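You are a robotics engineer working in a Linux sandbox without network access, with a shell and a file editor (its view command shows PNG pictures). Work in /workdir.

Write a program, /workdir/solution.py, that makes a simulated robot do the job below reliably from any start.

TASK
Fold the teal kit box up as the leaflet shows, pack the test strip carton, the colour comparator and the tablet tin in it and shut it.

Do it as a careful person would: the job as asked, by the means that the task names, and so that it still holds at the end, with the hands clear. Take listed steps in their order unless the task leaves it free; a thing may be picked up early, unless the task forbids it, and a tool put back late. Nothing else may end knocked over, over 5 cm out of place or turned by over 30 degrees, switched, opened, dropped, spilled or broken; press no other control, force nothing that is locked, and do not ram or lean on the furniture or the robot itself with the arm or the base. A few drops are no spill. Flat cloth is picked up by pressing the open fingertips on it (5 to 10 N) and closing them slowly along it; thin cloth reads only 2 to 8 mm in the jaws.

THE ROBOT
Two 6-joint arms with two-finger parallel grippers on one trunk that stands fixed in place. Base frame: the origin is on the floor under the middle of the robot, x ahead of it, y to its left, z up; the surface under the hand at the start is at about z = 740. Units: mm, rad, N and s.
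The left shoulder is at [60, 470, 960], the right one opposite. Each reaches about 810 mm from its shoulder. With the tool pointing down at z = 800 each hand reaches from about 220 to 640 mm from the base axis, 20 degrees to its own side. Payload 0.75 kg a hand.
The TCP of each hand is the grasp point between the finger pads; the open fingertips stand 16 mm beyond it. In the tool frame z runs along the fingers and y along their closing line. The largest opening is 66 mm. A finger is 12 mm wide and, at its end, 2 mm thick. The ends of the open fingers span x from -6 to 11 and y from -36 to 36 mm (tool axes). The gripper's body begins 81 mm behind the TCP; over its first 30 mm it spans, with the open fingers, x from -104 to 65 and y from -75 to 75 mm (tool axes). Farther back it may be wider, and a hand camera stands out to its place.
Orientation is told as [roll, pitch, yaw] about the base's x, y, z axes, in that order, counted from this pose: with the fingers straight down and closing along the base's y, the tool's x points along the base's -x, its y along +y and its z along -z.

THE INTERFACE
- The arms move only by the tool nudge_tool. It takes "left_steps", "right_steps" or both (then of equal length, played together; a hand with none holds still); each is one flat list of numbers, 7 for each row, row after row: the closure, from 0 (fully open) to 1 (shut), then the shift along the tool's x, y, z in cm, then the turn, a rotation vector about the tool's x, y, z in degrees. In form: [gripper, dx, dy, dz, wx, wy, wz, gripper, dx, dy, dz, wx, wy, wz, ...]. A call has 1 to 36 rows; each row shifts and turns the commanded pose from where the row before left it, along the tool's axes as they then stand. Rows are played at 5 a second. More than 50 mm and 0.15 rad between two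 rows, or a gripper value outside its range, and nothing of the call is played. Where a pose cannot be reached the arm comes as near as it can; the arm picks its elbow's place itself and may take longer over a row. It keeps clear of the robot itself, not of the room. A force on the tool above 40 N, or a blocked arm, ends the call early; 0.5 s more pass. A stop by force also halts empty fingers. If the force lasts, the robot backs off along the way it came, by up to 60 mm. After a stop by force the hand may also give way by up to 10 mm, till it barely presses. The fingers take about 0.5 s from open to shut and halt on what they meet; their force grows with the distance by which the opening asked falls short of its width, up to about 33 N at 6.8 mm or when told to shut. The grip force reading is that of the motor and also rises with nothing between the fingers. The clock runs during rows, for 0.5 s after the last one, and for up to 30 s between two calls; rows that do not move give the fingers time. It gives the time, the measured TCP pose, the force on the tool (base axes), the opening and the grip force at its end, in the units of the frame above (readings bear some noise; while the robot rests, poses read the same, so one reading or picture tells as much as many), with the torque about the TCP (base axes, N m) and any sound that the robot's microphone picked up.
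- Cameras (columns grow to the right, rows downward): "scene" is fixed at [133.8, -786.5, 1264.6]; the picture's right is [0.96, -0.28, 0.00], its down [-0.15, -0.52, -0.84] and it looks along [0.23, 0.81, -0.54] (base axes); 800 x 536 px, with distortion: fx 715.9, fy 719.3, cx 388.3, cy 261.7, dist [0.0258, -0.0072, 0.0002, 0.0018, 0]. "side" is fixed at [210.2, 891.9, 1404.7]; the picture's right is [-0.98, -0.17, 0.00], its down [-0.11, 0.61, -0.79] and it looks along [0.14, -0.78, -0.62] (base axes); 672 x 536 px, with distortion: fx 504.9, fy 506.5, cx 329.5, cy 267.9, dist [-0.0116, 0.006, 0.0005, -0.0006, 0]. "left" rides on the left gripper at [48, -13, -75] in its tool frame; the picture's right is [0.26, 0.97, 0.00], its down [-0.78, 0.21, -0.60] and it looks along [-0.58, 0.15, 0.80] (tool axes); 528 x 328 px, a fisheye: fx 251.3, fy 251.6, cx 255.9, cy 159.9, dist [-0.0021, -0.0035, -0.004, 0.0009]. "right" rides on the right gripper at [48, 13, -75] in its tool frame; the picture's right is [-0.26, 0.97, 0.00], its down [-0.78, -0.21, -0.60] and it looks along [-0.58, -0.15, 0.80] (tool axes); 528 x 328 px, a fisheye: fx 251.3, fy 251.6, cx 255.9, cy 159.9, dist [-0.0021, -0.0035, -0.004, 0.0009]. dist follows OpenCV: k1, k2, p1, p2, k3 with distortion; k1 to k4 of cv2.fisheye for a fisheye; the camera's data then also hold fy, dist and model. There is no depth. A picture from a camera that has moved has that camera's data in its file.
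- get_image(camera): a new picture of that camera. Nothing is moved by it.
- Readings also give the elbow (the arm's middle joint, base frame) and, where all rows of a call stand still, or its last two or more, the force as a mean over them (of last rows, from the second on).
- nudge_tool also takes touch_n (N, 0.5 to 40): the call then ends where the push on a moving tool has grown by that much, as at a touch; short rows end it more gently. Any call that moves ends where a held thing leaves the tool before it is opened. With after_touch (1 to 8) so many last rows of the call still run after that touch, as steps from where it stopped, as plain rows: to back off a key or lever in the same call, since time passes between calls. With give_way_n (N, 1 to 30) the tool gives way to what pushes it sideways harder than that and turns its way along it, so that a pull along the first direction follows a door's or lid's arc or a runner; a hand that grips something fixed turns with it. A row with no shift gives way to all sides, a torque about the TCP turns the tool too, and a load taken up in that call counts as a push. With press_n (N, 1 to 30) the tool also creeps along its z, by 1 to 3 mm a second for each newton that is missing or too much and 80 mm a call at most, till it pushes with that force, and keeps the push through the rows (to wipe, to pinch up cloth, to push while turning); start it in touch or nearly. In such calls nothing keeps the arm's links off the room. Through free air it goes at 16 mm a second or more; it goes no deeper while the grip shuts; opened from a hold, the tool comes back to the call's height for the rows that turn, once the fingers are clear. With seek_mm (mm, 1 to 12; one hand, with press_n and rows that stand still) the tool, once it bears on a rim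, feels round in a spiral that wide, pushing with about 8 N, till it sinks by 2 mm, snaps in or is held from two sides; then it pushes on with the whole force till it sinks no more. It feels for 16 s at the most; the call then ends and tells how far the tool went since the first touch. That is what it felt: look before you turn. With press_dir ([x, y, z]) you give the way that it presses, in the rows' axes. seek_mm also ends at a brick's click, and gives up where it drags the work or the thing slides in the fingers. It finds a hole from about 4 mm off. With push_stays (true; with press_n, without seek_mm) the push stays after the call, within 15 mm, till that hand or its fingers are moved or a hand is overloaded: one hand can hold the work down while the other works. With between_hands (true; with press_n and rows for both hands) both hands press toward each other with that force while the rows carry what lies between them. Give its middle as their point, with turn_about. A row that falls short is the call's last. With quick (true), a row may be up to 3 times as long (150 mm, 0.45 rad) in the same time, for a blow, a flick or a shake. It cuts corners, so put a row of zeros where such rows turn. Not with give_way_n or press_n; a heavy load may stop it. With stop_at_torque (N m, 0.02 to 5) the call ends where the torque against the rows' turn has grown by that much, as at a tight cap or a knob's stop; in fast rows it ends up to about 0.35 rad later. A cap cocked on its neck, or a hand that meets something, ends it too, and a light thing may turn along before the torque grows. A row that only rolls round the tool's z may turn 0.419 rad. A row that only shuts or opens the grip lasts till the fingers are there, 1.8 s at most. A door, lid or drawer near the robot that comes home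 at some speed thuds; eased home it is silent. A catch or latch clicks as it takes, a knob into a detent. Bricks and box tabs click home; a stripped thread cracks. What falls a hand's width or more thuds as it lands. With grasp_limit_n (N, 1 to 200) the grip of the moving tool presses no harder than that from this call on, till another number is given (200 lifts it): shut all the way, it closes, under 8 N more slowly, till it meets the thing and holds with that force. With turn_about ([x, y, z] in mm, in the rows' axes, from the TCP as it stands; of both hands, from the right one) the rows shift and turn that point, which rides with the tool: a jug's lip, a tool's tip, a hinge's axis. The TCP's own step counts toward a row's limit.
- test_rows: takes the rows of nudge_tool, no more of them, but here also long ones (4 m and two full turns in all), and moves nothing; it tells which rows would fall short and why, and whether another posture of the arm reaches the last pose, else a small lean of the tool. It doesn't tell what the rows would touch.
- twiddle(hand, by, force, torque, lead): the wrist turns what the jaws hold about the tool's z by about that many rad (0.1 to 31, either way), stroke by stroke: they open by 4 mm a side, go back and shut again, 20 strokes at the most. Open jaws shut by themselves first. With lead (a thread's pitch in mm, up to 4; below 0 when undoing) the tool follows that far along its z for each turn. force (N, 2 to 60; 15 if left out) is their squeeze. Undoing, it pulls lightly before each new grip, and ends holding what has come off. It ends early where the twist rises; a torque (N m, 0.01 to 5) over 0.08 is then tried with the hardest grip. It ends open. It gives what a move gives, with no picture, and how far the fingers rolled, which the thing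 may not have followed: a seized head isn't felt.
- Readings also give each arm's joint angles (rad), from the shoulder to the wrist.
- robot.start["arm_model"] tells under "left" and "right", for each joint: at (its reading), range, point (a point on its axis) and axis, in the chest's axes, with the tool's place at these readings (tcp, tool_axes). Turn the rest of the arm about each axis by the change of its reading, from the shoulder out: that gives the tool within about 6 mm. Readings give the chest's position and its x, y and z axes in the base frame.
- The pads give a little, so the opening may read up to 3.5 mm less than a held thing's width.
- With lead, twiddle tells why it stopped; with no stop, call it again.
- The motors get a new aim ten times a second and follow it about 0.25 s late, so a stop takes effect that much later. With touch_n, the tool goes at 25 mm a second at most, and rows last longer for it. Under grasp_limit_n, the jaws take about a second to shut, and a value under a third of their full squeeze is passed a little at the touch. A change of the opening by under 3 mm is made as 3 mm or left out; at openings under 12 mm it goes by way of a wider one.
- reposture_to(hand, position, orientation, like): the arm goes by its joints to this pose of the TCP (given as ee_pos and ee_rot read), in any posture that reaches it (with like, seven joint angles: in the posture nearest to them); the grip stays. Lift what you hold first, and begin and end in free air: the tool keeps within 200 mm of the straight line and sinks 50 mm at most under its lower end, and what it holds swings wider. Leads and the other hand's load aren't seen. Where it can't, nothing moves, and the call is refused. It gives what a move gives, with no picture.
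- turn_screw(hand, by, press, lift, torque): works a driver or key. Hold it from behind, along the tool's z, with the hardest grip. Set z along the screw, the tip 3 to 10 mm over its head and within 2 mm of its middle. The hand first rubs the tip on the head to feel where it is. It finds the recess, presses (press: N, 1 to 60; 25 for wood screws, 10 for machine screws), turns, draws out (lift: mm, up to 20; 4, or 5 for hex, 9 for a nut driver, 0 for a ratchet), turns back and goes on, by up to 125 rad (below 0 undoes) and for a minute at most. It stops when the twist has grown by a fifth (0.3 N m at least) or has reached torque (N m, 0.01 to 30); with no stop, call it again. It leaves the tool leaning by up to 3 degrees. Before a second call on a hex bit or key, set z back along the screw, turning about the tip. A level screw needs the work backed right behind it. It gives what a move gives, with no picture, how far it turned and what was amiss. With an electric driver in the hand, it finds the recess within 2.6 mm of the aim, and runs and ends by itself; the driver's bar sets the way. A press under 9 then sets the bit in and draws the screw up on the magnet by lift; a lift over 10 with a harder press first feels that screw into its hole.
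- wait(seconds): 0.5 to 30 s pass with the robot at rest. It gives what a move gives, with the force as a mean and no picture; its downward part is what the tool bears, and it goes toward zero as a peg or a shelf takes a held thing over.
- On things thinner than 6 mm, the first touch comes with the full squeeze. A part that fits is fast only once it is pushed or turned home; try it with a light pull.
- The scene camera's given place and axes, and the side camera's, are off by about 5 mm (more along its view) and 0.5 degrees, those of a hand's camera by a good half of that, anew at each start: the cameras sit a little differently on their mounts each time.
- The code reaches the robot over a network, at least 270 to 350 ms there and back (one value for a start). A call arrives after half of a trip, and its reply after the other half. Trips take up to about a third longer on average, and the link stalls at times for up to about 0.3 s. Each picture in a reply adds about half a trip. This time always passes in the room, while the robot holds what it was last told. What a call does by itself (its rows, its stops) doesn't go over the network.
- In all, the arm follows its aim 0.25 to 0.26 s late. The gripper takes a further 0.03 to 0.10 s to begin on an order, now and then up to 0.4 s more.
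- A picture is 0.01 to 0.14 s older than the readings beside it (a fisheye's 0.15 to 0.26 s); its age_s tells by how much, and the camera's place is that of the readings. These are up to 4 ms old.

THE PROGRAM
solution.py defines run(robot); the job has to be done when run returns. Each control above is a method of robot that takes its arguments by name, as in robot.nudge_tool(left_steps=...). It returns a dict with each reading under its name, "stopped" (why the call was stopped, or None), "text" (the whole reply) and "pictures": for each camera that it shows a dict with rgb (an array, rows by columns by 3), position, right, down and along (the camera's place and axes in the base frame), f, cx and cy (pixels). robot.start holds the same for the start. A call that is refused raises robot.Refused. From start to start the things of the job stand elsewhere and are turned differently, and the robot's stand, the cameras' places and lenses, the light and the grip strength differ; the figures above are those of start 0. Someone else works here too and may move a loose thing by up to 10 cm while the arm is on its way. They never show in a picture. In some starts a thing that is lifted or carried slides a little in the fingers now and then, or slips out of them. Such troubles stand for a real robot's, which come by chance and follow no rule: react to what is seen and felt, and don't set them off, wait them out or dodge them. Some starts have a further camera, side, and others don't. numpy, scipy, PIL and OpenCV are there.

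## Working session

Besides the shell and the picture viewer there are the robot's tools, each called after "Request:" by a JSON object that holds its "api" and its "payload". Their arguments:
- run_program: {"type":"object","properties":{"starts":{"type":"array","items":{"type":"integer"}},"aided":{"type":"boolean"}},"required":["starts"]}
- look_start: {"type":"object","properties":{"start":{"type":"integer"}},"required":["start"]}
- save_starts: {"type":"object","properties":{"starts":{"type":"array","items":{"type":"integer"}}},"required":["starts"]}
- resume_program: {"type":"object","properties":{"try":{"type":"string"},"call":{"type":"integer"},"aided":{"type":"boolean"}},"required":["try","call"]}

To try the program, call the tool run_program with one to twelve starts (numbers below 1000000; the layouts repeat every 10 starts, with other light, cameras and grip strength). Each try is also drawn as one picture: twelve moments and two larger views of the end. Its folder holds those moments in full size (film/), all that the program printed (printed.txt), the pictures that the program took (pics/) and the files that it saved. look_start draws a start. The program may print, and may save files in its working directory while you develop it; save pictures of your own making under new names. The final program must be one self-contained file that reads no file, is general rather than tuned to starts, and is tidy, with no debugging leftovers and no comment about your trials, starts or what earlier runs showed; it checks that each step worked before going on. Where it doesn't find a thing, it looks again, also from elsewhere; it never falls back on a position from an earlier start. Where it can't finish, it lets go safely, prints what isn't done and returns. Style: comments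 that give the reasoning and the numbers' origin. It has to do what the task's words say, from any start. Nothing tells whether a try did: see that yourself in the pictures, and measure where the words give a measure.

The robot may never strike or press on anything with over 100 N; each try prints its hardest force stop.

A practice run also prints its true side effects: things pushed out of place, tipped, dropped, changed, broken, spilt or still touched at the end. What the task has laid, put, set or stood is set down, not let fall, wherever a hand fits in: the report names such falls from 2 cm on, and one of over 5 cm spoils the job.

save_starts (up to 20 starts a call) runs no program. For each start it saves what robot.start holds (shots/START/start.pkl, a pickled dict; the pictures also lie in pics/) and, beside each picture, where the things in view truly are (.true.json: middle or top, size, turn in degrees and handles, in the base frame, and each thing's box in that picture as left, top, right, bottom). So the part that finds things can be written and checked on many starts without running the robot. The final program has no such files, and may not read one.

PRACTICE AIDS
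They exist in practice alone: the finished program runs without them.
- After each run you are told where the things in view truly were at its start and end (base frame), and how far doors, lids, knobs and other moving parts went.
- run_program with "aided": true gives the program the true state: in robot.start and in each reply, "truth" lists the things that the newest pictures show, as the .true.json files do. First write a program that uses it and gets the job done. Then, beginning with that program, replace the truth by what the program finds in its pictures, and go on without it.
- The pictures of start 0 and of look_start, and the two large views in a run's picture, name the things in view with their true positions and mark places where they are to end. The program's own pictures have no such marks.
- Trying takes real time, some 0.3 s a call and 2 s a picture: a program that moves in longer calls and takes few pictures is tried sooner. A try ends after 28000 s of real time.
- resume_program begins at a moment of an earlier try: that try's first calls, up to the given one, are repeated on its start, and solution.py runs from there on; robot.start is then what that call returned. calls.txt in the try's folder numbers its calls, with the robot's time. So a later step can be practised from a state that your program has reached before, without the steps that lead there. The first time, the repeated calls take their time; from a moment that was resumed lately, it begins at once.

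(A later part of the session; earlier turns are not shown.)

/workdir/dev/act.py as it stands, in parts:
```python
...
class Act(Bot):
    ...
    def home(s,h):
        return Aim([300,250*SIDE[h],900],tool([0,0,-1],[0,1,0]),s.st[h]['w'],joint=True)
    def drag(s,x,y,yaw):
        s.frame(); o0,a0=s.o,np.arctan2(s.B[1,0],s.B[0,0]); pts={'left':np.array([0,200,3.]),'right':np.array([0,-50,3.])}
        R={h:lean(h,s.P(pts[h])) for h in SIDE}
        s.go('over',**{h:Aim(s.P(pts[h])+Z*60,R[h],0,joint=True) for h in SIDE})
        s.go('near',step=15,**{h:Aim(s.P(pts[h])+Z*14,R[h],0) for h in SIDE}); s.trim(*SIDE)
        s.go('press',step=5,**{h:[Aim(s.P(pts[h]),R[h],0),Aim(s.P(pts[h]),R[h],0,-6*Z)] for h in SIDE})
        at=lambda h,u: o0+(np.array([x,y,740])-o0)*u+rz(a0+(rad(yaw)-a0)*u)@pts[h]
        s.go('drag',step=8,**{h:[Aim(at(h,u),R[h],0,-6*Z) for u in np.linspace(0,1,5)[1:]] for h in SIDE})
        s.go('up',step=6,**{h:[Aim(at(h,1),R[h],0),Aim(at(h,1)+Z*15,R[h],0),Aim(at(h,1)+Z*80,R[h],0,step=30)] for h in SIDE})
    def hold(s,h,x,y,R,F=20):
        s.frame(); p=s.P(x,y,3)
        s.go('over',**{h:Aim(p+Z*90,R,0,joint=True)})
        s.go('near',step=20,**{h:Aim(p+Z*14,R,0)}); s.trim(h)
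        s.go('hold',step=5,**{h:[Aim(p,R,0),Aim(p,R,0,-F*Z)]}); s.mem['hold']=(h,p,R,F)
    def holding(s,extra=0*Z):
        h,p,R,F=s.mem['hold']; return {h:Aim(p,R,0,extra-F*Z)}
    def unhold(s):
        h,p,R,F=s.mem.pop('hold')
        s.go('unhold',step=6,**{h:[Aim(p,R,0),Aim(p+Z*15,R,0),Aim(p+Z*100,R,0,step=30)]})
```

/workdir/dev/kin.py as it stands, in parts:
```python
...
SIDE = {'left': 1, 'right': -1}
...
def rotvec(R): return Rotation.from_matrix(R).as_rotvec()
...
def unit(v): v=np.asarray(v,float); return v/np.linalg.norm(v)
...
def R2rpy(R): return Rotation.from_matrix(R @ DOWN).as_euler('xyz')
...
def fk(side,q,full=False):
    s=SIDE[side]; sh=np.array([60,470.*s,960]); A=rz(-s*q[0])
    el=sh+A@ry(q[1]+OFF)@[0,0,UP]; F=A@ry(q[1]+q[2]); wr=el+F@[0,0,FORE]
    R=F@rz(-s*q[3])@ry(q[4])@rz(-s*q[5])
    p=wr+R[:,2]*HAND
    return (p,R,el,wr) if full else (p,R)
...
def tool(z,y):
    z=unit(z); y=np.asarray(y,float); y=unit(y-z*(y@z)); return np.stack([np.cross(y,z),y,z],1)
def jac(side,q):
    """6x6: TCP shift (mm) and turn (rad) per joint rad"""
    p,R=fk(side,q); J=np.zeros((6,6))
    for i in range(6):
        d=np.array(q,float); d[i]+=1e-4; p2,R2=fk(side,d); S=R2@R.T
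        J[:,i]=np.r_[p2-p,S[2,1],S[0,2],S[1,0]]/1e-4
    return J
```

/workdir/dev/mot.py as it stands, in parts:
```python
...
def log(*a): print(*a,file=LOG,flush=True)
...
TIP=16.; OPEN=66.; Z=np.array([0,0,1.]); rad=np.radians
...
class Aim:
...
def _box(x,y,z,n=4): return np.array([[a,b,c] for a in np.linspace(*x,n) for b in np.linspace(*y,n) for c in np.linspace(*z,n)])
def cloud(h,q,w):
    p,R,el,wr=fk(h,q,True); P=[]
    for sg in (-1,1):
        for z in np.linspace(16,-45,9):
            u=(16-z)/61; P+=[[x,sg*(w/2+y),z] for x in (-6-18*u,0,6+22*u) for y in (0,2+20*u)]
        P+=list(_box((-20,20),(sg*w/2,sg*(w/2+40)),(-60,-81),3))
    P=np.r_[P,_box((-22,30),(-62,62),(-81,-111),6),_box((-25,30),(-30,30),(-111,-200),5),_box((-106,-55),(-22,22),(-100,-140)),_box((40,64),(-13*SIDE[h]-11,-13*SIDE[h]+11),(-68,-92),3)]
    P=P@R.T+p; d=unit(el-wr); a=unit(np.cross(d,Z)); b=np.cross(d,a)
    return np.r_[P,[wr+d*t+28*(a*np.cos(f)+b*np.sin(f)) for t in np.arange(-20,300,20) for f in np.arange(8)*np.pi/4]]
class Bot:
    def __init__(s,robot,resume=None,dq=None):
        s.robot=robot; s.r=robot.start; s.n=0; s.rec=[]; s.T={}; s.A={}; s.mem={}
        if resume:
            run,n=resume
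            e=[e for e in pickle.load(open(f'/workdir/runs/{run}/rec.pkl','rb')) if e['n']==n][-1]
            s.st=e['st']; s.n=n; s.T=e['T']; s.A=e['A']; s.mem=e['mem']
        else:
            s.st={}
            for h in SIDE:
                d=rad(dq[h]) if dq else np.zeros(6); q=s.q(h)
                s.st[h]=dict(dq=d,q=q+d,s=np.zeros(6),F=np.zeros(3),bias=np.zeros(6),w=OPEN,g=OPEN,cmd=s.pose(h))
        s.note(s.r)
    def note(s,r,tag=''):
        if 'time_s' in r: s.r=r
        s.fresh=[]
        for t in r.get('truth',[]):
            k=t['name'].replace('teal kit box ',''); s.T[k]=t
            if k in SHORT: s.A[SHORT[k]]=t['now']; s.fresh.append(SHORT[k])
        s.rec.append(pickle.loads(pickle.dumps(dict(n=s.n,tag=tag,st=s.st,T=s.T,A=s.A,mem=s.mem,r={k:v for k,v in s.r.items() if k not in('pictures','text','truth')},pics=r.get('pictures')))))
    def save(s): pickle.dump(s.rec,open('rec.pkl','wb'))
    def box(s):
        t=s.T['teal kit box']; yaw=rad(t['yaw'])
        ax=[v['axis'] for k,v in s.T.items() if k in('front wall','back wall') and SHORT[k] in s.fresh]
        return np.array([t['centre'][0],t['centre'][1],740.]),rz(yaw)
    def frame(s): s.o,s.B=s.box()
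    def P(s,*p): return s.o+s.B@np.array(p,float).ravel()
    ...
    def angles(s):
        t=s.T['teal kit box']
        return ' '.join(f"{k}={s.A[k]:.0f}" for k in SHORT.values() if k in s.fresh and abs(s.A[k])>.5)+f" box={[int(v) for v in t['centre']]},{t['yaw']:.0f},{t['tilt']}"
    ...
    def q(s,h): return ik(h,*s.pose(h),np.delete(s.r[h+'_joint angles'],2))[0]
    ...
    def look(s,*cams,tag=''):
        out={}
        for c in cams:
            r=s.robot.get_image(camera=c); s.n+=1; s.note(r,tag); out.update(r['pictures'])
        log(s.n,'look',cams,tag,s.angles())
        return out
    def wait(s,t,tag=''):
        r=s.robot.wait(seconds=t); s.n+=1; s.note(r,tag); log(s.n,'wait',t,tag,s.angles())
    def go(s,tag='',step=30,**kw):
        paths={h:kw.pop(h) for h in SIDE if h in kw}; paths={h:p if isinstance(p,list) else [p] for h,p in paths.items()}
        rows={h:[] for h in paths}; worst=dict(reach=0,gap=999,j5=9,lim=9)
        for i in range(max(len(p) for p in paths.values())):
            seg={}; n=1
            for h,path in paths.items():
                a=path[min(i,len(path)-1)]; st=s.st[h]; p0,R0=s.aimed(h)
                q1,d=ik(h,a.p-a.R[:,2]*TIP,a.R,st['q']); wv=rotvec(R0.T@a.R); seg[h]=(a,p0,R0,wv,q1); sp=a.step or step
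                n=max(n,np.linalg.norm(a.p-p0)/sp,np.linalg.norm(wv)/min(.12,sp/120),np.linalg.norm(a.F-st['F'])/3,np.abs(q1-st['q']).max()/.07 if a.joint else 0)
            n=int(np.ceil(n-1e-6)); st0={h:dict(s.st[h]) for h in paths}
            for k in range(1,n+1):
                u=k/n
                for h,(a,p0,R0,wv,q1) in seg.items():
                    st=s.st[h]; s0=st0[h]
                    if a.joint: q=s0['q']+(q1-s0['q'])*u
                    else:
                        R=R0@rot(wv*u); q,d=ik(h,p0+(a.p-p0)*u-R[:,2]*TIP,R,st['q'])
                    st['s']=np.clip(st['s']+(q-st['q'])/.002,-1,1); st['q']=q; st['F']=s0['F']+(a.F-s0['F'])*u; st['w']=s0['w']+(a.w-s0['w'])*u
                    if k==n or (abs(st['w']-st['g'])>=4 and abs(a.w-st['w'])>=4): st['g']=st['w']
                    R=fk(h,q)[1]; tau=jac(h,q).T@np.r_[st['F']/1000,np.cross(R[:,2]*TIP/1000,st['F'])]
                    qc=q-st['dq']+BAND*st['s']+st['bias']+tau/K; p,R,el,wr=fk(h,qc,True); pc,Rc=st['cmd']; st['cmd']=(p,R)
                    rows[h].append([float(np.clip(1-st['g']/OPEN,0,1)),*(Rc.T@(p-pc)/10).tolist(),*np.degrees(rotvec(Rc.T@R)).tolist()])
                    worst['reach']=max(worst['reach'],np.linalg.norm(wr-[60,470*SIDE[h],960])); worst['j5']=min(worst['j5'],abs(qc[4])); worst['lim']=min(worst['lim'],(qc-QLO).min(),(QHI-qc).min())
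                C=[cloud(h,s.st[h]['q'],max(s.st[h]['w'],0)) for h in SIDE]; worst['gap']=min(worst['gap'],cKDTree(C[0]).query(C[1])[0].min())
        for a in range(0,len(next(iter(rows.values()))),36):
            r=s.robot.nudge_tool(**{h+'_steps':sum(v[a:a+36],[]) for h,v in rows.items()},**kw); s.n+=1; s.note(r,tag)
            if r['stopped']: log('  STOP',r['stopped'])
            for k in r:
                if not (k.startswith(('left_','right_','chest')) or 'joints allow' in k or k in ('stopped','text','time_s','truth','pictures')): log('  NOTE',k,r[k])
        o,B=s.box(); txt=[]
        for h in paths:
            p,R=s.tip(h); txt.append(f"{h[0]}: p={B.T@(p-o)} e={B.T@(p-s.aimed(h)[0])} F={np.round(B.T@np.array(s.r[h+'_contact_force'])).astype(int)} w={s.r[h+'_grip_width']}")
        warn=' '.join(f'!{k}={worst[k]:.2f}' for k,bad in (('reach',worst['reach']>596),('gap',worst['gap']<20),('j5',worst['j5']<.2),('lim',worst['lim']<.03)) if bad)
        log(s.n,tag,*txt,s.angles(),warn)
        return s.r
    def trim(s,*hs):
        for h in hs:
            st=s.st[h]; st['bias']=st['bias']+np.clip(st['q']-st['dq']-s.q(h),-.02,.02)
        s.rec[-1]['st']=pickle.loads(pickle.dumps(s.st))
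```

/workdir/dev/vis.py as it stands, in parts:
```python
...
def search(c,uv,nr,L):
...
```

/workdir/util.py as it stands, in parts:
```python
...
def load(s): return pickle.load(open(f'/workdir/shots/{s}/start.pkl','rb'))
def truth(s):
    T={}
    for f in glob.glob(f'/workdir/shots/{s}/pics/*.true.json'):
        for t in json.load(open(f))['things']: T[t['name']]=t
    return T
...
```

```bash
cd /workdir; cat > l.sh <<'E'
cat /workdir/runs/$(ls /workdir/runs|tail -1)/log.txt | cut -c1-${1:-230} | sed 's/  */ /g; s/\[ /[/g; s/ \]/]/g' | uniq
E
chmod +x l.sh; ./l.sh
```

```text
1 over l: p=[-3.3 198.2 62.5] e=[-3.3 -1.8 -0.5] F=[0 -3 3] w=0.0 r: p=[0. -54.3 59.] e=[0. -4.3 -4.] F=[-1 -2 2] w=0.0 box=[346, -6, 741],5,0 
2 near l: p=[-2.6 198.6 17.3] e=[-2.6 -1.4 0.3] F=[0 -1 3] w=0.0 r: p=[0.9 -53.8 14.4] e=[0.9 -3.8 -2.6] F=[1 1 3] w=0.0 box=[346, -6, 741],5,0 
3 press l: p=[-0.1 200.3 3.9] e=[-0.1 0.3 0.9] F=[-2 2 14] w=0.0 r: p=[1. -50.7 4.] e=[1. -0.7 1.] F=[-3 -4 11] w=0.0 box=[346, -6, 741],5,0 
4 drag l: p=[7.9 198. 3.6] e=[-7.1 -7.2 0.6] F=[-14 5 15] w=0.0 r: p=[-1.4 -42.5 4.1] e=[-3.4 2. 1.1] F=[-6 -9 11] w=0.0 box=[390, -5, 741],-5,0 
5 up l: p=[13.8 204.1 81.2] e=[0.7 0.2 -1.8] F=[-1 0 -5] w=0.0 r: p=[-3.1 -42.7 81.5] e=[-3.1 2.9 -1.5] F=[1 0 -4] w=0.0 box=[392, -4, 742],-5,0 
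6 l: p=[-111.4 247.6 160.1] e=[2.4 2.6 0.1] F=[7 -4 0] w=0.0 r: p=[-73.3 -251.6 162.] e=[-3.1 1.4 2.] F=[3 5 -1] w=0.0 box=[392, -4, 742],-5,0 
8 look ('scene', 'side') box=[392, -4, 742],-5,0
9 over r: p=[9.3 21.2 94.2] e=[-0.7 1.2 1.2] F=[-5 -8 2] w=0.0 box=[392, -4, 742],-5,0 
10 near r: p=[9.2 18.2 14.4] e=[-0.8 -1.8 -2.6] F=[-4 -8 3] w=0.0 box=[392, -4, 742],-5,0 
11 hold r: p=[9.9 24.3 5.7] e=[0.9 4.4 2.7] F=[1 2 18] w=0.0 box=[393, -4, 741],-5,0 
12 look ('side',) box=[393, -4, 741],-5,0
```

```bash
cd /workdir; cat >> dev/act.py <<'E'
    def slide(s,x,y):
        """drag by the holding finger"""
        h,p,R,F=s.mem['hold']; s.frame(); d=np.r_[np.array([x,y])-s.o[:2],0]; f=unit(d)*3
        s.go('slide',step=8,**{h:[Aim(p,R,0,-7*Z),Aim(p+d*.05,R,0,f-7*Z),Aim(p+d,R,0,f-7*Z),Aim(p+d,R,0,-F*Z)]}); s.mem['hold']=(h,p+d,R,F)
    def lift(s,h,hinge,out,L,R,finger,name,w=32,push=16,down=10,top=135,fine=True):
        """hinge: box-frame xy; out: box-frame direction"""
        s.frame(); H=s.P(*hinge,1.5); d0=s.B@np.r_[out,0.]
        def at(a,r,f=0,t=0,dn=0,step=None):
            a=rad(a); d=d0*np.cos(a)+Z*np.sin(a); n=Z*np.cos(a)-d0*np.sin(a)
            return Aim(H+d*r-n*1.5,R,w,-f*d+t*n-dn*Z,finger,step=step)
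        p=H+d0*(L+7)-Z*1.5
        s.go('over',**{h:Aim(p+Z*80,R,w,finger=finger,joint=True)})
        s.go('near',step=20,**{h:Aim(p+Z*14,R,w,finger=finger)}); s.trim(h)
        s.go('down',step=4,**{h:[at(0,L+7),at(0,L+7,dn=3)]})
        s.look(h)
        s.go('push',step=2,**{h:[at(0,L,3,dn=3),at(0,L,3,dn=down),at(0,L,push,dn=down)]},**s.holding(d0*push*.5))
        arc=[at(0,L,push)]+[at(a,L,push,min(3,a/10)) for a in range(5,66,5)]
        if fine:
            for i in range(0,len(arc),2): s.go('arc',step=4,**{h:arc[i:i+2]})
        else: s.go('arc',step=4,**{h:arc})
        s.go('turn',step=4,**{h:[at(75,L-3,6,3),at(85,L-9,0,3),at(100,L-13,0,4)]},**s.holding())
        s.go('over',step=6,**{h:[at(a,L-13,0,4) for a in np.linspace(100,top,4)]})
        s.wait(8)
        s.go('back',step=8,**{h:[at(a,L-13) for a in np.linspace(top,55,5)]})
        a=at(55,L-13); s.go('out',**{h:Aim(a.p+Z*70,R,w)})
E
cat > solution.py <<'E'
import sys; sys.path.insert(0,'/workdir/dev')
from act import *
def run(robot):
    b=Act(robot,resume=('016_start2',8))
    try:
        b.frame()
        b.hold('right',30,0,b.R([.25,.55,-1],[0,1,0]))
        b.lift('left',(-101.5,15),(-1,0),53,b.R([.27,0,-1],[-1,0,0]),1,'LS')
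        b.unhold()
        b.go(left=b.home('left'),right=b.home('right'))
        b.hold('left',-25,-25,b.R([.1,-.6,-1],[0,1,0]))
        b.slide(345,-10); b.frame()
        b.lift('right',(101.5,-40),(1,0),53,b.R([-.27,.3,-1],[-1,0,0]),-1,'RS')
        b.look('side')
    finally: b.save()
E
```

```text
(no output)
```

Request:
{"api": "resume_program", "payload": {"try": "016_start2", "call": 8, "aided": true}}

```text
start 2: the program ran to its end; ended at 135 s after 44 calls; force stops 0; side effects: kit box is still touched; picture: runs/017_start2/film.png
truly, at the start (base frame, mm): teal kit box middle [346.0, -6.0, 741.0], turned 5.0 degrees; test strip carton middle [358.0, -247.0, 750.0], turned -178.0 degrees; teal kit box inside top [346.0, -4.0, 743.0], turned 5.0 degrees; colour comparator middle [433.0, 404.0, 751.0], turned 116.0 degrees; tablet tin middle [469.0, -274.0, 750.0], turned 74.0 degrees; teal kit box inner wall middle [360.0, -173.0, 741.0], turned to -0.0 degrees (shut 90.0, open 0.0); teal kit box wall top middle [358.0, -144.0, 741.0], turned to -0.0 degrees (shut 90.0, open 0.0); teal kit box front wall middle [355.0, -114.0, 741.0], turned to -0.0 degrees (shut 90.0, open 0.0); teal kit box back wall middle [337.0, 102.0, 741.0], turned to -0.0 degrees (shut 90.0, open 0.0); teal kit box lid middle [328.0, 204.0, 741.0], turned to 0.0 degrees (shut 90.0, open 0.0); teal kit box left front ear middle [227.0, -124.0, 741.0], turned to -0.0 degrees (shut 90.0, open 0.0); teal kit box right front ear middle [483.0, -103.0, 741.0], turned to -0.0 degrees (shut 90.0, open 0.0); teal kit box left back ear middle [209.0, 90.0, 741.0], turned to 0.0 degrees (shut 90.0, open 0.0); teal kit box right back ear middle [465.0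, 112.0, 741.0], turned to 0.0 degrees (shut 90.0, open 0.0); teal kit box left lid wing middle [211.0, 198.0, 741.0], turned to 0.0 degrees (shut 90.0, open 0.0); teal kit box right lid wing middle [445.0, 218.0, 741.0], turned to 0.0 degrees (shut 90.0, open 0.0)
truly, at the end (base frame, mm): teal kit box middle [336.0, 1.0, 741.0], turned -11.0 degrees; test strip carton middle [358.0, -247.0, 750.0], turned -178.0 degrees; teal kit box inside top [336.0, 3.0, 743.0], turned -11.0 degrees; colour comparator middle [433.0, 404.0, 751.0], turned 116.0 degrees; tablet tin middle [469.0, -274.0, 750.0], turned 74.0 degrees; teal kit box front wall middle [316.0, -105.0, 741.0], turned to 0.0 degrees (shut 90.0, open 0.0); teal kit box left side middle [210.0, 25.0, 742.0], turned to 0.3 degrees (shut 90.0, open 0.0); teal kit box wall top middle [310.0, -135.0, 742.0], turned to -0.0 degrees (shut 90.0, open 0.0); teal kit box right side middle [462.0, -23.0, 741.0], turned to 0.0 degrees (shut 90.0, open 0.0); teal kit box left front ear middle [190.0, -80.0, 742.0], turned to 0.1 degrees (shut 90.0, open 0.0); teal kit box right front ear middle [441.0, -129.0, 742.0], turned to 0.1 degrees (shut 90.0, open 0.0); teal kit box back wall middle [357.0, 107.0, 741.0], turned to 0.0 degrees (shut 90.0, open 0.0); teal kit box inner wall middle [304.0, -164.0, 742.0], turned to 0.0 degrees (shut 90.0, open 0.0); teal kit box left back ear middle [231.0, 131.0, 742.0], turned to 0.0 degrees (shut 90.0, open 0.0); teal kit box right back ear middle [482.0, 82.0, 742.0], turned to 0.3 degrees (shut 90.0, open 0.0); teal kit box lid middle [376.0, 208.0, 742.0], turned to -0.0 degrees (shut 90.0, open 0.0)
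truly, parts that move: teal kit box inner wall turns from 90 (shut) to 0 (open) degrees: -0 at the start, -0 to -0 on the way, 0 at the end; teal kit box wall top turns from 90 (shut) to 0 (open) degrees: -0 at the start, -0 to -0 on the way, -0 at the end; teal kit box front wall turns from 90 (shut) to 0 (open) degrees: -0 at the start, -0 to 0.1 on the way, 0 at the end; teal kit box back wall turns from 90 (shut) to 0 (open) degrees: -0 at the start, -0 to 0.1 on the way, 0 at the end; teal kit box lid turns from 90 (shut) to 0 (open) degrees: 0 at the start, 0 to 0 on the way, -0 at the end; teal kit box left front ear turns from 90 (shut) to 0 (open) degrees: -0 at the start, -0 to 0.1 on the way, 0.1 at the end; teal kit box right front ear turns from 90 (shut) to 0 (open) degrees: -0 at the start, -0 to 0.1 on the way, 0.1 at the end; teal kit box left back ear turns from 90 (shut) to 0 (open) degrees: 0 at the start, 0 to 0 on the way, 0 at the end
```

```bash
cd /workdir; ./l.sh
```

```text
9 over r: p=[29.6 1.8 94.6] e=[-0.4 1.8 1.6] F=[-6 -8 2] w=0.0 box=[392, -4, 742],-5,0 
10 near r: p=[29.1 -0.9 15.3] e=[-0.9 -0.9 -1.7] F=[-5 -7 2] w=0.0 box=[392, -4, 742],-5,0 
11 hold r: p=[32. 3.3 6.1] e=[2. 3.3 3.1] F=[1 0 19] w=0.0 box=[392, -4, 741],-5,0 
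12 over l: p=[-140.2 16.8 82.4] e=[5.8 1.8 -1.8] F=[-3 9 1] w=31.9 box=[392, -4, 741],-5,0 
 NOTE left hand out of reach, approached as far as the arm can row 4 (row 4: the arm would meet the robot's body; short by 13.0 mm and 0.0 rad)
13 near l: p=[-140.6 17.3 28.9] e=[5.5 2.3 10.8] F=[1 -2 2] w=31.9 box=[392, -4, 741],-5,0 
 NOTE left hand out of reach, approached as far as the arm can row 1 (row 1: the arm would meet the robot's body; short by 15.0 mm and 0.017 rad)
14 down l: p=[-140.7 17.4 28.6] e=[5.3 2.4 24.5] F=[2 -1 3] w=31.9 box=[392, -4, 741],-5,0 
15 look ('left',) box=[392, -4, 741],-5,0
 NOTE left hand out of reach, approached as far as the arm can row 7 (row 7: the arm would meet the robot's body; short by 3.0 mm and 0.0 rad)
16 push l: p=[-127.7 18. 27.] e=[11.3 3. 22.9] F=[-3 3 4] w=31.9 r: p=[31.5 3.4 5.8] e=[1.5 3.4 2.8] F=[8 0 20] w=0.0 box=[392, -4, 741],-5,0 
17 arc l: p=[-124.3 14.2 37.7] e=[14.7 -0.8 28.9] F=[-1 1 -5] w=31.9 box=[392, -4, 741],-5,0 
18 arc l: p=[-124. 15.6 45.2] e=[13.6 0.6 27.2] F=[0 0 -5] w=31.9 box=[392, -4, 741],-5,0 
19 arc l: p=[-121.3 16.6 51.2] e=[12.4 1.5 24.4] F=[-1 1 -6] w=31.9 box=[391, -4, 741],-5,0 
20 arc l: p=[-119.6 16.3 58.] e=[9.7 1.3 23.2] F=[-2 1 -3] w=31.9 box=[391, -4, 741],-5,0 
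21 arc l: p=[-119.2 17.4 59.2] e=[4.4 2.3 17.1] F=[0 2 -5] w=31.9 box=[391, -4, 741],-5,0 
22 arc l: p=[-118.6 17.3 62.] e=[-1.9 2.2 13.7] F=[-3 1 -5] w=31.9 box=[391, -4, 741],-5,0 
23 arc l: p=[-117.2 15.8 66.1] e=[-8.3 0.7 13.1] F=[-3 4 -3] w=31.9 box=[391, -4, 741],-5,0 
24 turn l: p=[-98.6 0.7 69.4] e=[-19. -14.4 24.1] F=[-5 9 1] w=31.9 r: p=[31. 3.5 5.9] e=[-0. 3.4 2.9] F=[0 0 22] w=0.0 box=[391, -4, 741],-5,0 !gap=12.98
25 over l: p=[-82.6 0.6 54.7] e=[-24.8 -14.5 19.7] F=[-6 8 2] w=31.9 box=[391, -4, 741],-5,0 !gap=2.93
26 wait 8 box=[391, -4, 741],-5,0
27 back l: p=[-137. 0.9 59.3] e=[-27.8 -14.2 21.7] F=[5 -10 -3] w=31.9 box=[391, -4, 741],-5,0 !gap=3.31
28 out l: p=[-135.4 -1.6 129.5] e=[-26.2 -16.7 21.9] F=[0 1 -4] w=31.9 box=[391, -4, 741],-5,0 
29 unhold r: p=[28.6 2. 103.2] e=[-1.6 3.9 0.2] F=[1 -1 -5] w=0.0 box=[392, -2, 741],-5,0 
30 l: p=[-129.8 224.6 187.6] e=[-16.2 -18.4 27.6] F=[5 -6 0] w=31.9 r: p=[-72.1 -251.5 162.3] e=[-2.1 3.6 2.3] F=[4 5 0] w=0.0 box=[392, -2, 741],-5,0 
31 over l: p=[-52.1 -41.2 113.1] e=[-27.1 -16.2 20.1] F=[-6 8 1] w=0.0 box=[392, -2, 741],-5,0 
32 near l: p=[-52.2 -41.6 39.9] e=[-27.2 -16.6 22.9] F=[1 -1 3] w=0.0 box=[392, -2, 741],-5,0 
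33 hold l: p=[-50.7 -33.4 4.] e=[-25.7 -8.4 1.] F=[1 -3 11] w=0.0 box=[392, -2, 741],-5,0 
34 slide l: p=[-74.8 -37.5 3.9] e=[-31.5 -3.6 0.9] F=[4 -8 5] w=0.0 box=[366, -6, 741],-9,0 
35 over r: p=[141.8 -35. 86.5] e=[-4.2 6.1 2.7] F=[-13 -12 0] w=31.9 box=[366, -6, 741],-9,0 
36 near r: p=[143. -34.9 19.9] e=[-3. 6.2 2.] F=[-1 0 3] w=31.9 box=[366, -6, 741],-9,0 
37 down r: p=[145.6 -39.1 8.6] e=[-0.4 2. 4.7] F=[5 3 11] w=30.7 box=[366, -6, 741],-9,0 
38 look ('right',) box=[366, -6, 741],-9,0
39 push l: p=[-46. -31.3 4.5] e=[-18.6 3.9 1.5] F=[-4 0 10] w=0.0 r: p=[136.4 -25.9 8.8] e=[-18.7 6.9 5.] F=[15 7 12] w=32.5 box=[352, -4, 741],-12,0 
40 arc r: p=[136.1 -27.8 9.6] e=[-26.6 8.2 1.1] F=[10 2 -1] w=33.2 box=[344, -2, 741],-11,0 
41 arc r: p=[136.4 -30.5 9.6] e=[-29. 5.8 -8.] F=[18 9 -2] w=32.9 box=[340, -1, 741],-11,0 
42 arc r: p=[112.1 -22.7 12.8] e=[-52.6 14.3 -13.6] F=[11 11 -4] w=32.2 box=[338, 0, 741],-11,0 
43 arc r: p=[104.3 -23.8 13.5] e=[-56. 13.3 -21.] F=[12 12 -6] w=31.9 box=[338, 0, 741],-11,0 
44 arc r: p=[102.4 -28.1 17.5] e=[-51.1 9.4 -24.3] F=[11 12 -4] w=31.9 box=[339, 0, 741],-11,0 
45 arc r: p=[99.3 -32.6 20.4] e=[-47.3 5.2 -27.5] F=[10 13 -4] w=31.9 box=[339, 0, 741],-11,0 
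46 arc r: p=[98.8 -37.6 22.8] e=[-40. 0.4 -29.9] F=[10 13 -5] w=31.9 box=[339, 0, 741],-11,0 
47 turn l: p=[-31.3 -30.4 4.2] e=[-18.8 5.4 1.2] F=[5 -2 8] w=0.0 r: p=[97.4 -38.2 38.9] e=[-14.2 0.5 -6.1] F=[6 6 -4] w=31.9 box=[337, 0, 741],-11,0 
48 over r: p=[80.3 -42.6 26.6] e=[-9.5 -3.2 -8.1] F=[8 11 -5] w=31.9 box=[337, 0, 741],-11,0 
49 wait 8 box=[337, 1, 741],-11,0
50 back r: p=[142.5 -39.2 38.1] e=[0.2 -0.7 0.9] F=[-10 -9 2] w=31.9 box=[336, 1, 741],-11,0 
51 out r: p=[142.2 -39.3 103.8] e=[-0.1 -0.9 -3.4] F=[7 7 -2] w=31.9 box=[336, 1, 741],-11,0 
52 look ('side',) box=[336, 1, 741],-11,0
```

```bash
cd /workdir; python - <<'E'
s=open('dev/mot.py').read()
s=s[:s.index("    def trim(s,*hs):")]+'''    def command(s,h):
        st=s.st[h]; q=st['q']; R=fk(h,q)[1]; tau=jac(h,q).T@np.r_[st['F']/1000,np.cross(R[:,2]*TIP/1000,st['F'])]
        return q-st['dq']+BAND*st['s']+tau/K
    def trim(s,*hs):
        for h in hs:
            st=s.st[h]; st['q']=s.q(h)+st['dq']; st['cmd']=fk(h,s.command(h))
        s.rec[-1]['st']=pickle.loads(pickle.dumps(s.st))
'''
s=s.replace("""                    R=fk(h,q)[1]; tau=jac(h,q).T@np.r_[st['F']/1000,np.cross(R[:,2]*TIP/1000,st['F'])]
                    qc=q-st['dq']+BAND*st['s']+st['bias']+tau/K; p""","                    qc=s.command(h); p")
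s=s.replace("""            if r['stopped']: log('  STOP',r['stopped'])
""","""            bad=r['stopped'] or any('out of reach' in k for k in r)
            if r['stopped']: log('  STOP',r['stopped'])
""").replace("""log('  NOTE',k,r[k])
""","""log('  NOTE',k,r[k])
            if bad: break
""").replace("""        log(s.n,tag,*txt,s.angles(),warn)
""","""        log(s.n,tag,*txt,s.angles(),warn)
        if bad: s.look('side','scene'); raise RuntimeError('stopped')
""")
open('dev/mot.py','w').write(s)
E
cat > solution.py <<'E'
import sys; sys.path.insert(0,'/workdir/dev')
from act import *
def run(robot):
    b=Act(robot,resume=('016_start2',8))
    def ok(h,tip,R,w,f):
        a=Aim(tip,R,w,finger=f); p=a.p-R[:,2]*TIP; pc,Rc=b.st[h]['cmd']
        up=p+Z*150
        rows=[1-w/66,*(Rc.T@(up-pc)/10),*np.degrees(rotvec(Rc.T@R)),1-w/66,*(R.T@(p-up)/10),0,0,0]
        r=robot.test_rows(**{h+'_steps':[float(v) for v in rows]}); return r['text']
    log(ok('left',[300,30,738],tool([.27,0,-1],[-1,0,0]),32,1)[:400])
    log(ok('left',[200,30,738],tool([.27,0,-1],[-1,0,0]),32,1)[:400])
    for y in (30,150):
      for al,w,be in ((15,32,0),(15,66,0),(8,66,0),(0,66,0),(0,20,0),(8,66,.4),(15,66,.4)):
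        lo,hi=180,310
        for k in range(6):
            m=(lo+hi)/2
            if 'body' in ok('left',[m,y,738],tool([np.tan(rad(al)),-be,-1],[-1,0,0]),w,1): lo=m
            else: hi=m
        log(y,al,w,be,hi)
    b.save()
E
```

```text
(no output)
```

Request:
{"api": "resume_program", "payload": {"try": "016_start2", "call": 8, "aided": true}}

```text
start 2: the program ran to its end; ended at 46 s after 86 calls; force stops 0; side effects: none; picture: runs/018_start2/film.png
truly, at the start (base frame, mm): teal kit box middle [346.0, -6.0, 741.0], turned 5.0 degrees; test strip carton middle [358.0, -247.0, 750.0], turned -178.0 degrees; teal kit box inside top [346.0, -4.0, 743.0], turned 5.0 degrees; colour comparator middle [433.0, 404.0, 751.0], turned 116.0 degrees; tablet tin middle [469.0, -274.0, 750.0], turned 74.0 degrees; teal kit box inner wall middle [360.0, -173.0, 741.0], turned to -0.0 degrees (shut 90.0, open 0.0); teal kit box wall top middle [358.0, -144.0, 741.0], turned to -0.0 degrees (shut 90.0, open 0.0); teal kit box front wall middle [355.0, -114.0, 741.0], turned to -0.0 degrees (shut 90.0, open 0.0); teal kit box back wall middle [337.0, 102.0, 741.0], turned to -0.0 degrees (shut 90.0, open 0.0); teal kit box lid middle [328.0, 204.0, 741.0], turned to 0.0 degrees (shut 90.0, open 0.0); teal kit box left front ear middle [227.0, -124.0, 741.0], turned to -0.0 degrees (shut 90.0, open 0.0); teal kit box right front ear middle [483.0, -103.0, 741.0], turned to -0.0 degrees (shut 90.0, open 0.0); teal kit box left back ear middle [209.0, 90.0, 741.0], turned to 0.0 degrees (shut 90.0, open 0.0); teal kit box right back ear middle [465.0, 112.0, 741.0], turned to 0.0 degrees (shut 90.0, open 0.0); teal kit box left lid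 wing middle [211.0, 198.0, 741.0], turned to 0.0 degrees (shut 90.0, open 0.0); teal kit box right lid wing middle [445.0, 218.0, 741.0], turned to 0.0 degrees (shut 90.0, open 0.0)
truly, at the end (base frame, mm): teal kit box middle [392.0, -4.0, 742.0], turned -5.0 degrees; test strip carton middle [358.0, -247.0, 750.0], turned -178.0 degrees; teal kit box inside top [392.0, -2.0, 743.0], turned -5.0 degrees; colour comparator middle [433.0, 404.0, 751.0], turned 116.0 degrees; tablet tin middle [469.0, -274.0, 750.0], turned 74.0 degrees; teal kit box left lid wing middle [296.0, 221.0, 742.0], turned to 0.3 degrees (shut 90.0, open 0.0); teal kit box inner wall middle [376.0, -171.0, 742.0], turned to 0.0 degrees (shut 90.0, open 0.0); teal kit box lid middle [412.0, 206.0, 741.0], turned to 0.0 degrees (shut 90.0, open 0.0); teal kit box lid flap middle [422.0, 304.0, 742.0], turned to 0.4 degrees (shut 90.0, open 0.0); teal kit box wall top middle [379.0, -142.0, 742.0], turned to 0.0 degrees (shut 90.0, open 0.0); teal kit box left back ear middle [275.0, 115.0, 742.0], turned to 0.0 degrees (shut 90.0, open 0.0); teal kit box left front ear middle [255.0, -99.0, 742.0], turned to 0.0 degrees (shut 90.0, open 0.0); teal kit box front wall middle [382.0, -112.0, 742.0], turned to 0.0 degrees (shut 90.0, open 0.0); teal kit box back wall middle [403.0, 104.0, 742.0], turned to -0.0 degrees (shut 90.0, open 0.0); teal kit box right lid wing middle [530.0, 199.0, 742.0], turned to 0.3 degrees (shut 90.0, open 0.0); teal kit box right front ear middle [510.0, -123.0, 742.0], turned to 0.0 degrees (shut 90.0, open 0.0)
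truly, parts that move: teal kit box inner wall turns from 90 (shut) to 0 (open) degrees: -0 at the start, -0 to -0 on the way, 0 at the end; teal kit box wall top turns from 90 (shut) to 0 (open) degrees: -0 at the start, -0 to -0 on the way, 0 at the end; teal kit box front wall turns from 90 (shut) to 0 (open) degrees: -0 at the start, -0 to -0 on the way, 0 at the end; teal kit box back wall turns from 90 (shut) to 0 (open) degrees: -0 at the start, -0 to -0 on the way, -0 at the end; teal kit box lid turns from 90 (shut) to 0 (open) degrees: 0 at the start, 0 to 0 on the way, 0 at the end; teal kit box left front ear turns from 90 (shut) to 0 (open) degrees: -0 at the start, -0 to -0 on the way, 0 at the end; teal kit box right front ear turns from 90 (shut) to 0 (open) degrees: -0 at the start, -0 to -0 on the way, 0 at the end; teal kit box left back ear turns from 90 (shut) to 0 (open) degrees: 0 at the start, 0 to 0 on the way, 0 at the end
```

```bash
cd /workdir; ./l.sh 420; python -c "
from util import *
print([ (truth(s)['teal kit box']['foot_top_z'][0], load(s)['chest position']) for s in range(0,20,2)])"
```

```text
every row is in reach
left hand would fall short: row 2 (row 2: joint 6 at its end (1 is at the shoulder); short by 100.0 mm and 0.017 rad; no clear posture reaches the last pose from here; it does with the tool turned by [0.0, 0.262, 0.0] rad about the base axes)
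30 15 32 0 259.21875
30 15 66 0 240.9375
30 8 66 0 228.75
30 0 66 0 182.03125
30 0 20 0 190.15625
30 8 66 0.4 230.78125
30 15 66 0.4 182.03125
150 15 32 0 257.1875
150 15 66 0 182.03125
150 8 66 0 230.78125
150 0 66 0 214.53125
150 0 20 0 236.875
150 8 66 0.4 230.78125
150 15 66 0.4 182.03125
[(740.0, [0.1, -0.0, 960.1]), (740.0, [0.0, -0.1, 960.0]), (740.0, [-0.1, -0.0, 960.0]), (740.0, [0.0, 0.1, 960.1]), (740.0, [-0.0, 0.1, 960.0]), (740.0, [-0.1, -0.2, 960.2]), (740.0, [0.1, 0.1, 959.9]), (740.0, [0.1, -0.1, 960.0]), (740.0, [0.0, -0.1, 960.0]), (740.0, [0.2, 0.0, 960.0])]
```

```bash
cd /workdir; python - <<'E'
s=open('dev/mot.py').read()
s=s.replace("worst=dict(reach=0,gap=999,j5=9,lim=9)","worst=dict(reach=0,gap=999,j5=9,lim=9,body=999,table=999)")
s=s.replace("""cKDTree(C[0]).query(C[1])[0].min())
""","""cKDTree(C[0]).query(C[1])[0].min())
                C=np.concatenate([cloud(h,s.command(h),max(s.st[h]['w'],0)) for h in paths]); worst['body']=min(worst['body'],np.hypot(np.maximum(C[:,0]-180,0),np.maximum(C[:,2]-835,0)).min())
                worst['table']=min(worst['table'],*[cloud(h,s.st[h]['q'],0)[162:,2].min()-740 for h in paths])
""")
s=s.replace("('lim',worst['lim']<.03))","('lim',worst['lim']<.03),('body',worst['body']<12),('table',worst['table']<15))")
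s=s.replace("_box((-22,30),(-62,62),(-81,-111),6)","_box((-22,30),(-68,68),(-81,-111),6)")
s+='''
class Fake:
    """stands in for the robot: the arms go where they are aimed"""
    def __init__(s,run,n,box=None):
        e=[e for e in pickle.load(open(f'/workdir/runs/{run}/rec.pkl','rb')) if e['n']==n][-1]; s.start=dict(e['r'],stopped=None); s.box=box
    def reply(s,**k):
        b=s.bot; r=dict(s.start,pictures={})
        for h in SIDE:
            q=b.st[h]['q']-b.st[h]['dq']; p,R=fk(h,q); r[h+'_ee_pos']=p; r[h+'_ee_rot']=R2rpy(R); r[h+'_joint angles']=np.insert(q,2,0); r[h+'_grip_width']=round(max(b.st[h]['w'],0)); r[h+'_contact_force']=[0,0,0]
        if s.box: b.T['teal kit box'].update(centre=[*s.box[:2],741],yaw=s.box[2])
        return r
    nudge_tool=wait=get_image=reply
'''
s=s.replace("s.robot=robot; s.r=robot.start;","s.robot=robot; s.fake=isinstance(robot,Fake); s.r=robot.start;")
s=s.replace("        s.note(s.r)\n    def note","        if s.fake: robot.bot=s; s.r=robot.reply()\n        s.note(s.r)\n    def note")
s=s.replace("        log(s.n,tag,*txt,s.angles(),warn)","        if s.fake:\n            if warn: print(s.n,tag,list(paths),warn)\n        else: log(s.n,tag,*txt,s.angles(),warn)")
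open('dev/mot.py','w').write(s)
s=open('dev/act.py').read()
s=s.replace("name,w=32,push=16","name,w=66,push=16")
s=s.replace("""        s.go('over',step=6,**{h:[at(a,L-13,0,4)""","""        w=32; s.go('narrow',step=4,**{h:at(100,L-13,0,4)})
        s.go('over',step=6,**{h:[at(a,L-13,0,4)""")
s=s.replace("s.mem['hold']=(h,p+d,R,F)","s.mem['hold']=(h,p+d,R,F)\n        if s.fake: s.robot.box=(x,y,s.T['teal kit box']['yaw']); s.look()\n        if s.fake: s.robot.reply()")
s=s.replace("""        s.go('up',step=6""","""        if s.fake: s.robot.box=(x,y,yaw)
        s.go('up',step=6""")
open('dev/act.py','w').write(s)
E
cat > dry.py <<'E'
import sys,re,os; sys.path.insert(0,'/workdir/dev'); os.chdir('/tmp')
src=open('/workdir/solution.py').read(); m=re.search(r"resume=\('(\w+)',(\d+)\)",src)
ns={}; exec(src,ns); ns['run'](ns['Fake'](m[1],int(m[2])))
E
cat > solution.py <<'E'
import sys; sys.path.insert(0,'/workdir/dev')
from act import *
def run(robot):
    b=Act(robot,resume=('016_start2',8))
    try:
        b.frame()
        b.hold('right',55,25,b.R([.15,.7,-1],[0,1,0]))
        b.slide(410,-4); b.frame()
        b.lift('left',(-101.5,35),(-1,0),53,b.R([.21,-.15,-1],[-1,0,0]),1,'LS')
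        b.unhold()
        b.go(left=b.home('left'),right=b.home('right'))
        b.hold('left',-45,-25,b.R([.15,-.6,-1],[0,1,0]))
        b.slide(350,-10); b.frame()
        b.lift('right',(101.5,-35),(1,0),53,b.R([-.21,.3,-1],[-1,0,0]),-1,'RS')
        b.look('side')
    finally: b.save()
E
python dry.py
```

```text
14 near ['left'] !body=8.20
15 down ['left'] !body=7.17
```

Request:
{"api": "resume_program", "payload": {"try": "016_start2", "call": 8, "aided": true}}

```text
start 2: the program ran to its end; ended at 146 s after 47 calls; force stops 0; side effects: kit box is still touched; picture: runs/019_start2/film.png
truly, at the start (base frame, mm): teal kit box middle [346.0, -6.0, 741.0], turned 5.0 degrees; test strip carton middle [358.0, -247.0, 750.0], turned -178.0 degrees; teal kit box inside top [346.0, -4.0, 743.0], turned 5.0 degrees; colour comparator middle [433.0, 404.0, 751.0], turned 116.0 degrees; tablet tin middle [469.0, -274.0, 750.0], turned 74.0 degrees; teal kit box inner wall middle [360.0, -173.0, 741.0], turned to -0.0 degrees (shut 90.0, open 0.0); teal kit box wall top middle [358.0, -144.0, 741.0], turned to -0.0 degrees (shut 90.0, open 0.0); teal kit box front wall middle [355.0, -114.0, 741.0], turned to -0.0 degrees (shut 90.0, open 0.0); teal kit box back wall middle [337.0, 102.0, 741.0], turned to -0.0 degrees (shut 90.0, open 0.0); teal kit box lid middle [328.0, 204.0, 741.0], turned to 0.0 degrees (shut 90.0, open 0.0); teal kit box left front ear middle [227.0, -124.0, 741.0], turned to -0.0 degrees (shut 90.0, open 0.0); teal kit box right front ear middle [483.0, -103.0, 741.0], turned to -0.0 degrees (shut 90.0, open 0.0); teal kit box left back ear middle [209.0, 90.0, 741.0], turned to 0.0 degrees (shut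 90.0, open 0.0); teal kit box right back ear middle [465.0, 112.0, 741.0], turned to 0.0 degrees (shut 90.0, open 0.0); teal kit box left lid wing middle [211.0, 198.0, 741.0], turned to 0.0 degrees (shut 90.0, open 0.0); teal kit box right lid wing middle [445.0, 218.0, 741.0], turned to 0.0 degrees (shut 90.0, open 0.0)
truly, at the end (base frame, mm): teal kit box middle [352.0, -16.0, 741.0], turned -11.0 degrees; test strip carton middle [358.0, -247.0, 750.0], turned -178.0 degrees; teal kit box inside top [353.0, -14.0, 743.0], turned -11.0 degrees; colour comparator middle [433.0, 404.0, 751.0], turned 116.0 degrees; tablet tin middle [469.0, -274.0, 750.0], turned 74.0 degrees; teal kit box left side middle [233.0, 6.0, 759.0], turned to 41.3 degrees (shut 90.0, open 0.0); teal kit box front wall middle [332.0, -122.0, 742.0], turned to 0.0 degrees (shut 90.0, open 0.0); teal kit box left front ear middle [213.0, -99.0, 759.0], turned to 0.0 degrees (shut 90.0, open 0.0); teal kit box right side middle [478.0, -40.0, 742.0], turned to 1.8 degrees (shut 90.0, open 0.0); teal kit box wall top middle [327.0, -152.0, 742.0], turned to -0.0 degrees (shut 90.0, open 0.0); teal kit box back wall middle [372.0, 90.0, 741.0], turned to 0.0 degrees (shut 90.0, open 0.0); teal kit box right front ear middle [458.0, -145.0, 742.0], turned to -0.0 degrees (shut 90.0, open 0.0); teal kit box left back ear middle [253.0, 112.0, 759.0], turned to 0.1 degrees (shut 90.0, open 0.0); teal kit box inner wall middle [322.0, -181.0, 742.0], turned to 0.0 degrees (shut 90.0, open 0.0); teal kit box right back ear middle [498.0, 66.0, 742.0], turned to 0.2 degrees (shut 90.0, open 0.0); teal kit box lid middle [391.0, 192.0, 742.0], turned to -0.0 degrees (shut 90.0, open 0.0)
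truly, parts that move: teal kit box inner wall turns from 90 (shut) to 0 (open) degrees: -0 at the start, -0 to -0 on the way, 0 at the end; teal kit box wall top turns from 90 (shut) to 0 (open) degrees: -0 at the start, -0 to -0 on the way, -0 at the end; teal kit box front wall turns from 90 (shut) to 0 (open) degrees: -0 at the start, -0 to 1 on the way, 0 at the end; teal kit box back wall turns from 90 (shut) to 0 (open) degrees: -0 at the start, -0 to 0.3 on the way, 0 at the end; teal kit box lid turns from 90 (shut) to 0 (open) degrees: 0 at the start, -0.4 to 0 on the way, -0 at the end; teal kit box left front ear turns from 90 (shut) to 0 (open) degrees: -0 at the start, -0 to -0 on the way, 0 at the end; teal kit box right front ear turns from 90 (shut) to 0 (open) degrees: -0 at the start, -0 to -0 on the way, -0 at the end; teal kit box left back ear turns from 90 (shut) to 0 (open) degrees: 0 at the start, 0 to 0.2 on the way, 0.1 at the end
```

```bash
cd /workdir; ./l.sh
```

```text
9 over r: p=[56.6 23.8 91.] e=[1.6 -1.2 -2.] F=[-5 -7 3] w=0.0 box=[392, -4, 742],-5,0 
10 near r: p=[56.8 24.2 14.7] e=[1.8 -0.8 -2.3] F=[-6 -7 3] w=0.0 box=[392, -4, 742],-5,0 
11 hold r: p=[56.7 25.4 5.3] e=[1.7 0.4 2.3] F=[0 0 21] w=0.0 box=[392, -4, 741],-5,0 
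12 slide r: p=[56.8 25.5 5.5] e=[-5.6 3.9 2.5] F=[-1 1 22] w=0.0 box=[403, 0, 741],-5,0 
13 over l: p=[-126.8 35.8 85.6] e=[2.4 -0.2 -1.] F=[-5 8 1] w=66.0 box=[403, 0, 741],-5,0 
14 near l: p=[-128.4 37.6 19.4] e=[0.8 1.6 -1.2] F=[2 -1 2] w=66.0 box=[403, 0, 741],-5,0 !body=1.24
15 down l: p=[-129.8 39.3 7.4] e=[-0.6 3.3 0.7] F=[-3 6 14] w=66.0 box=[403, 0, 741],-5,0 !body=1.84
16 look ('left',) box=[403, 0, 741],-5,0
17 push l: p=[-120.1 36.3 7.8] e=[0.1 0.2 1.2] F=[-20 9 15] w=66.0 r: p=[57.3 25.2 4.7] e=[-7.1 3.4 1.7] F=[5 0 21] w=0.0 box=[401, 0, 741],-5,0 !body=8.39
18 arc l: p=[-120.8 36.9 8.] e=[0.4 -0.2 -3.3] F=[-16 4 -7] w=66.0 box=[402, -1, 741],-5,0 
19 arc l: p=[-120.2 36.7 14.3] e=[-0.3 -0.4 -6.1] F=[-15 -1 -7] w=66.0 LS=7 box=[402, -1, 741],-5,0 
20 arc l: p=[-118.8 36.4 21.4] e=[-1.8 -0.7 -7.8] F=[-15 -1 -6] w=66.0 LS=15 box=[402, -1, 741],-5,0 
21 arc l: p=[-116.4 36.6 28.5] e=[-3.8 -0.5 -8.8] F=[-15 1 -5] w=66.0 LS=23 box=[402, -1, 741],-5,0 
22 arc l: p=[-112.4 36.6 35.9] e=[-5.6 -0.5 -8.7] F=[-14 1 -2] w=66.0 LS=32 box=[402, -1, 741],-5,0 
23 arc l: p=[-109.3 36.6 40.2] e=[-9.4 -0.4 -10.5] F=[-15 1 -1] w=66.0 LS=38 box=[402, -1, 741],-5,0 
24 arc l: p=[-103.3 36.9 46.4] e=[-11.3 -0.2 -9.1] F=[-16 5 6] w=66.0 LS=48 box=[402, -1, 741],-5,0 
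25 turn l: p=[-60. 36.3 61.7] e=[9.4 -5.4 13.9] F=[-6 6 12] w=66.0 r: p=[55.9 25.2 5.1] e=[-0.5 0.1 2.1] F=[-2 -1 24] w=0.0 LS=98 FW=1 box=[409, -5, 741],-4,0 
26 narrow l: p=[-74.9 46.7 43.1] e=[11.2 5.2 -1.2] F=[7 -8 -4] w=32.2 LS=48 FW=1 box=[409, -5, 741],-4,0 
27 over l: p=[-60.3 44.4 30.8] e=[4. 3.3 -3.3] F=[-7 6 3] w=32.2 LS=48 FW=1 box=[409, -5, 741],-4,0 
28 wait 8 LS=48 FW=1 box=[409, -5, 741],-4,0
29 back l: p=[-113.5 42.5 35.1] e=[2.2 0.5 -1.5] F=[6 -9 -3] w=32.2 LS=42 FW=1 box=[409, -5, 741],-4,0 
30 out l: p=[-115.9 41.9 104.8] e=[-0.2 -0.1 -1.9] F=[0 1 -4] w=32.2 LS=41 FW=1 box=[409, -5, 741],-4,0 
31 unhold r: p=[55.3 24.2 98.3] e=[-1.1 -0.9 -4.7] F=[0 -1 -4] w=0.0 LS=41 FW=1 box=[409, -5, 741],-4,0 
32 l: p=[-128.6 243.9 159.8] e=[-2.1 -2.9 -0.2] F=[5 -5 0] w=32.2 r: p=[-94.5 -252.6 160.2] e=[-2.9 -0.6 0.2] F=[5 5 -2] w=0.0 LS=41 FW=1 box=[409, -5, 741],-4,0 
33 over l: p=[-45.3 -25.9 91.8] e=[-0.3 -0.9 -1.2] F=[-7 6 1] w=0.0 LS=41 FW=1 box=[409, -5, 741],-4,0 
34 near l: p=[-46.5 -24.1 15.2] e=[-1.5 0.9 -1.8] F=[-4 4 3] w=0.0 LS=41 FW=1 box=[409, -5, 741],-4,0 
35 hold l: p=[-44.1 -27.5 4.5] e=[2. -3.4 1.5] F=[-1 2 21] w=0.0 LS=41 FW=1 box=[410, -6, 741],-4,0 
36 slide l: p=[-49.8 -26.1 4.7] e=[5.9 1.7 1.7] F=[3 -1 14] w=0.0 LS=41 box=[361, -10, 741],-7,0 
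37 over r: p=[125.4 -34.7 85.7] e=[-4.8 2.1 -0.5] F=[-11 -11 1] w=66.0 LS=41 box=[360, -10, 741],-7,0 
38 near r: p=[126. -35.2 18.4] e=[-4.1 1.5 -1.8] F=[0 0 3] w=66.0 LS=41 box=[360, -10, 741],-7,0 
39 down r: p=[127.9 -34.9 10.8] e=[-2.2 1.9 4.6] F=[-10 -10 12] w=65.1 LS=41 box=[360, -10, 741],-7,0 
40 look ('right',) LS=41 box=[360, -10, 741],-7,0
41 push l: p=[-49.3 -25.5 4.6] e=[4.4 2. 1.6] F=[-5 0 15] w=0.0 r: p=[120. -37.9 10.8] e=[-4.1 -1.3 4.6] F=[22 6 9] w=66.0 LS=41 box=[359, -10, 741],-7,0 
42 arc r: p=[120. -34.8 11.6] e=[-7.5 -1.8 0.7] F=[15 -1 -2] w=66.0 LS=41 box=[356, -11, 741],-8,0 
43 arc r: p=[119.7 -35.8 14.4] e=[-7.3 -3.9 -5.6] F=[23 8 -5] w=66.0 LS=41 RS=1 box=[355, -12, 741],-8,0 
44 arc r: p=[118.8 -37. 20.3] e=[-6.2 -6.1 -8.5] F=[23 8 -5] w=66.0 LS=41 RS=7 box=[354, -13, 741],-8,0 
45 arc r: p=[116.9 -38.5 24.8] e=[-5. -10.8 -12.1] F=[24 9 -2] w=66.0 LS=41 RS=12 box=[353, -14, 741],-9,0 
46 arc r: p=[116.6 -37.3 28.8] e=[-1.7 -13.7 -15.3] F=[23 10 -3] w=66.0 LS=41 RS=16 box=[351, -16, 741],-10,0 
47 arc r: p=[62. -19. 23.3] e=[-48.8 3.2 -27.] F=[9 11 -5] w=66.0 LS=41 RS=2 box=[352, -16, 741],-11,0 
48 arc r: p=[60.1 -22.6 26.6] e=[-42.8 0.1 -28.5] F=[7 11 -6] w=66.0 LS=41 RS=2 box=[352, -16, 741],-11,0 
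49 turn l: p=[-48.7 -25.7 4.7] e=[-2.8 -1.7 1.7] F=[2 -3 15] w=0.0 r: p=[60.1 -25.2 42.2] e=[-13.7 -0.4 -5.2] F=[8 10 -4] w=66.0 LS=41 RS=2 box=[352, -16, 741],-11,0 
50 narrow r: p=[75.5 -19. 43.8] e=[-14.8 3.6 -0.4] F=[-8 -8 2] w=31.6 LS=41 RS=2 box=[352, -16, 741],-11,0 
51 over r: p=[59.5 -27.8 25.7] e=[-9.1 -3.7 -8.2] F=[8 10 -4] w=31.6 LS=41 RS=2 box=[352, -16, 741],-11,0 
52 wait 8 LS=41 RS=2 box=[352, -16, 741],-11,0
53 back r: p=[120.2 -21.3 37.6] e=[0.3 -0.8 1.2] F=[-9 -9 3] w=31.6 LS=41 RS=2 box=[352, -16, 741],-11,0 
54 out r: p=[119. -22.5 103.1] e=[-1. -2. -3.3] F=[1 1 -4] w=31.6 LS=41 RS=2 box=[352, -16, 741],-11,0 
55 look ('side',) LS=41 RS=2 box=[352, -16, 741],-11,0
```

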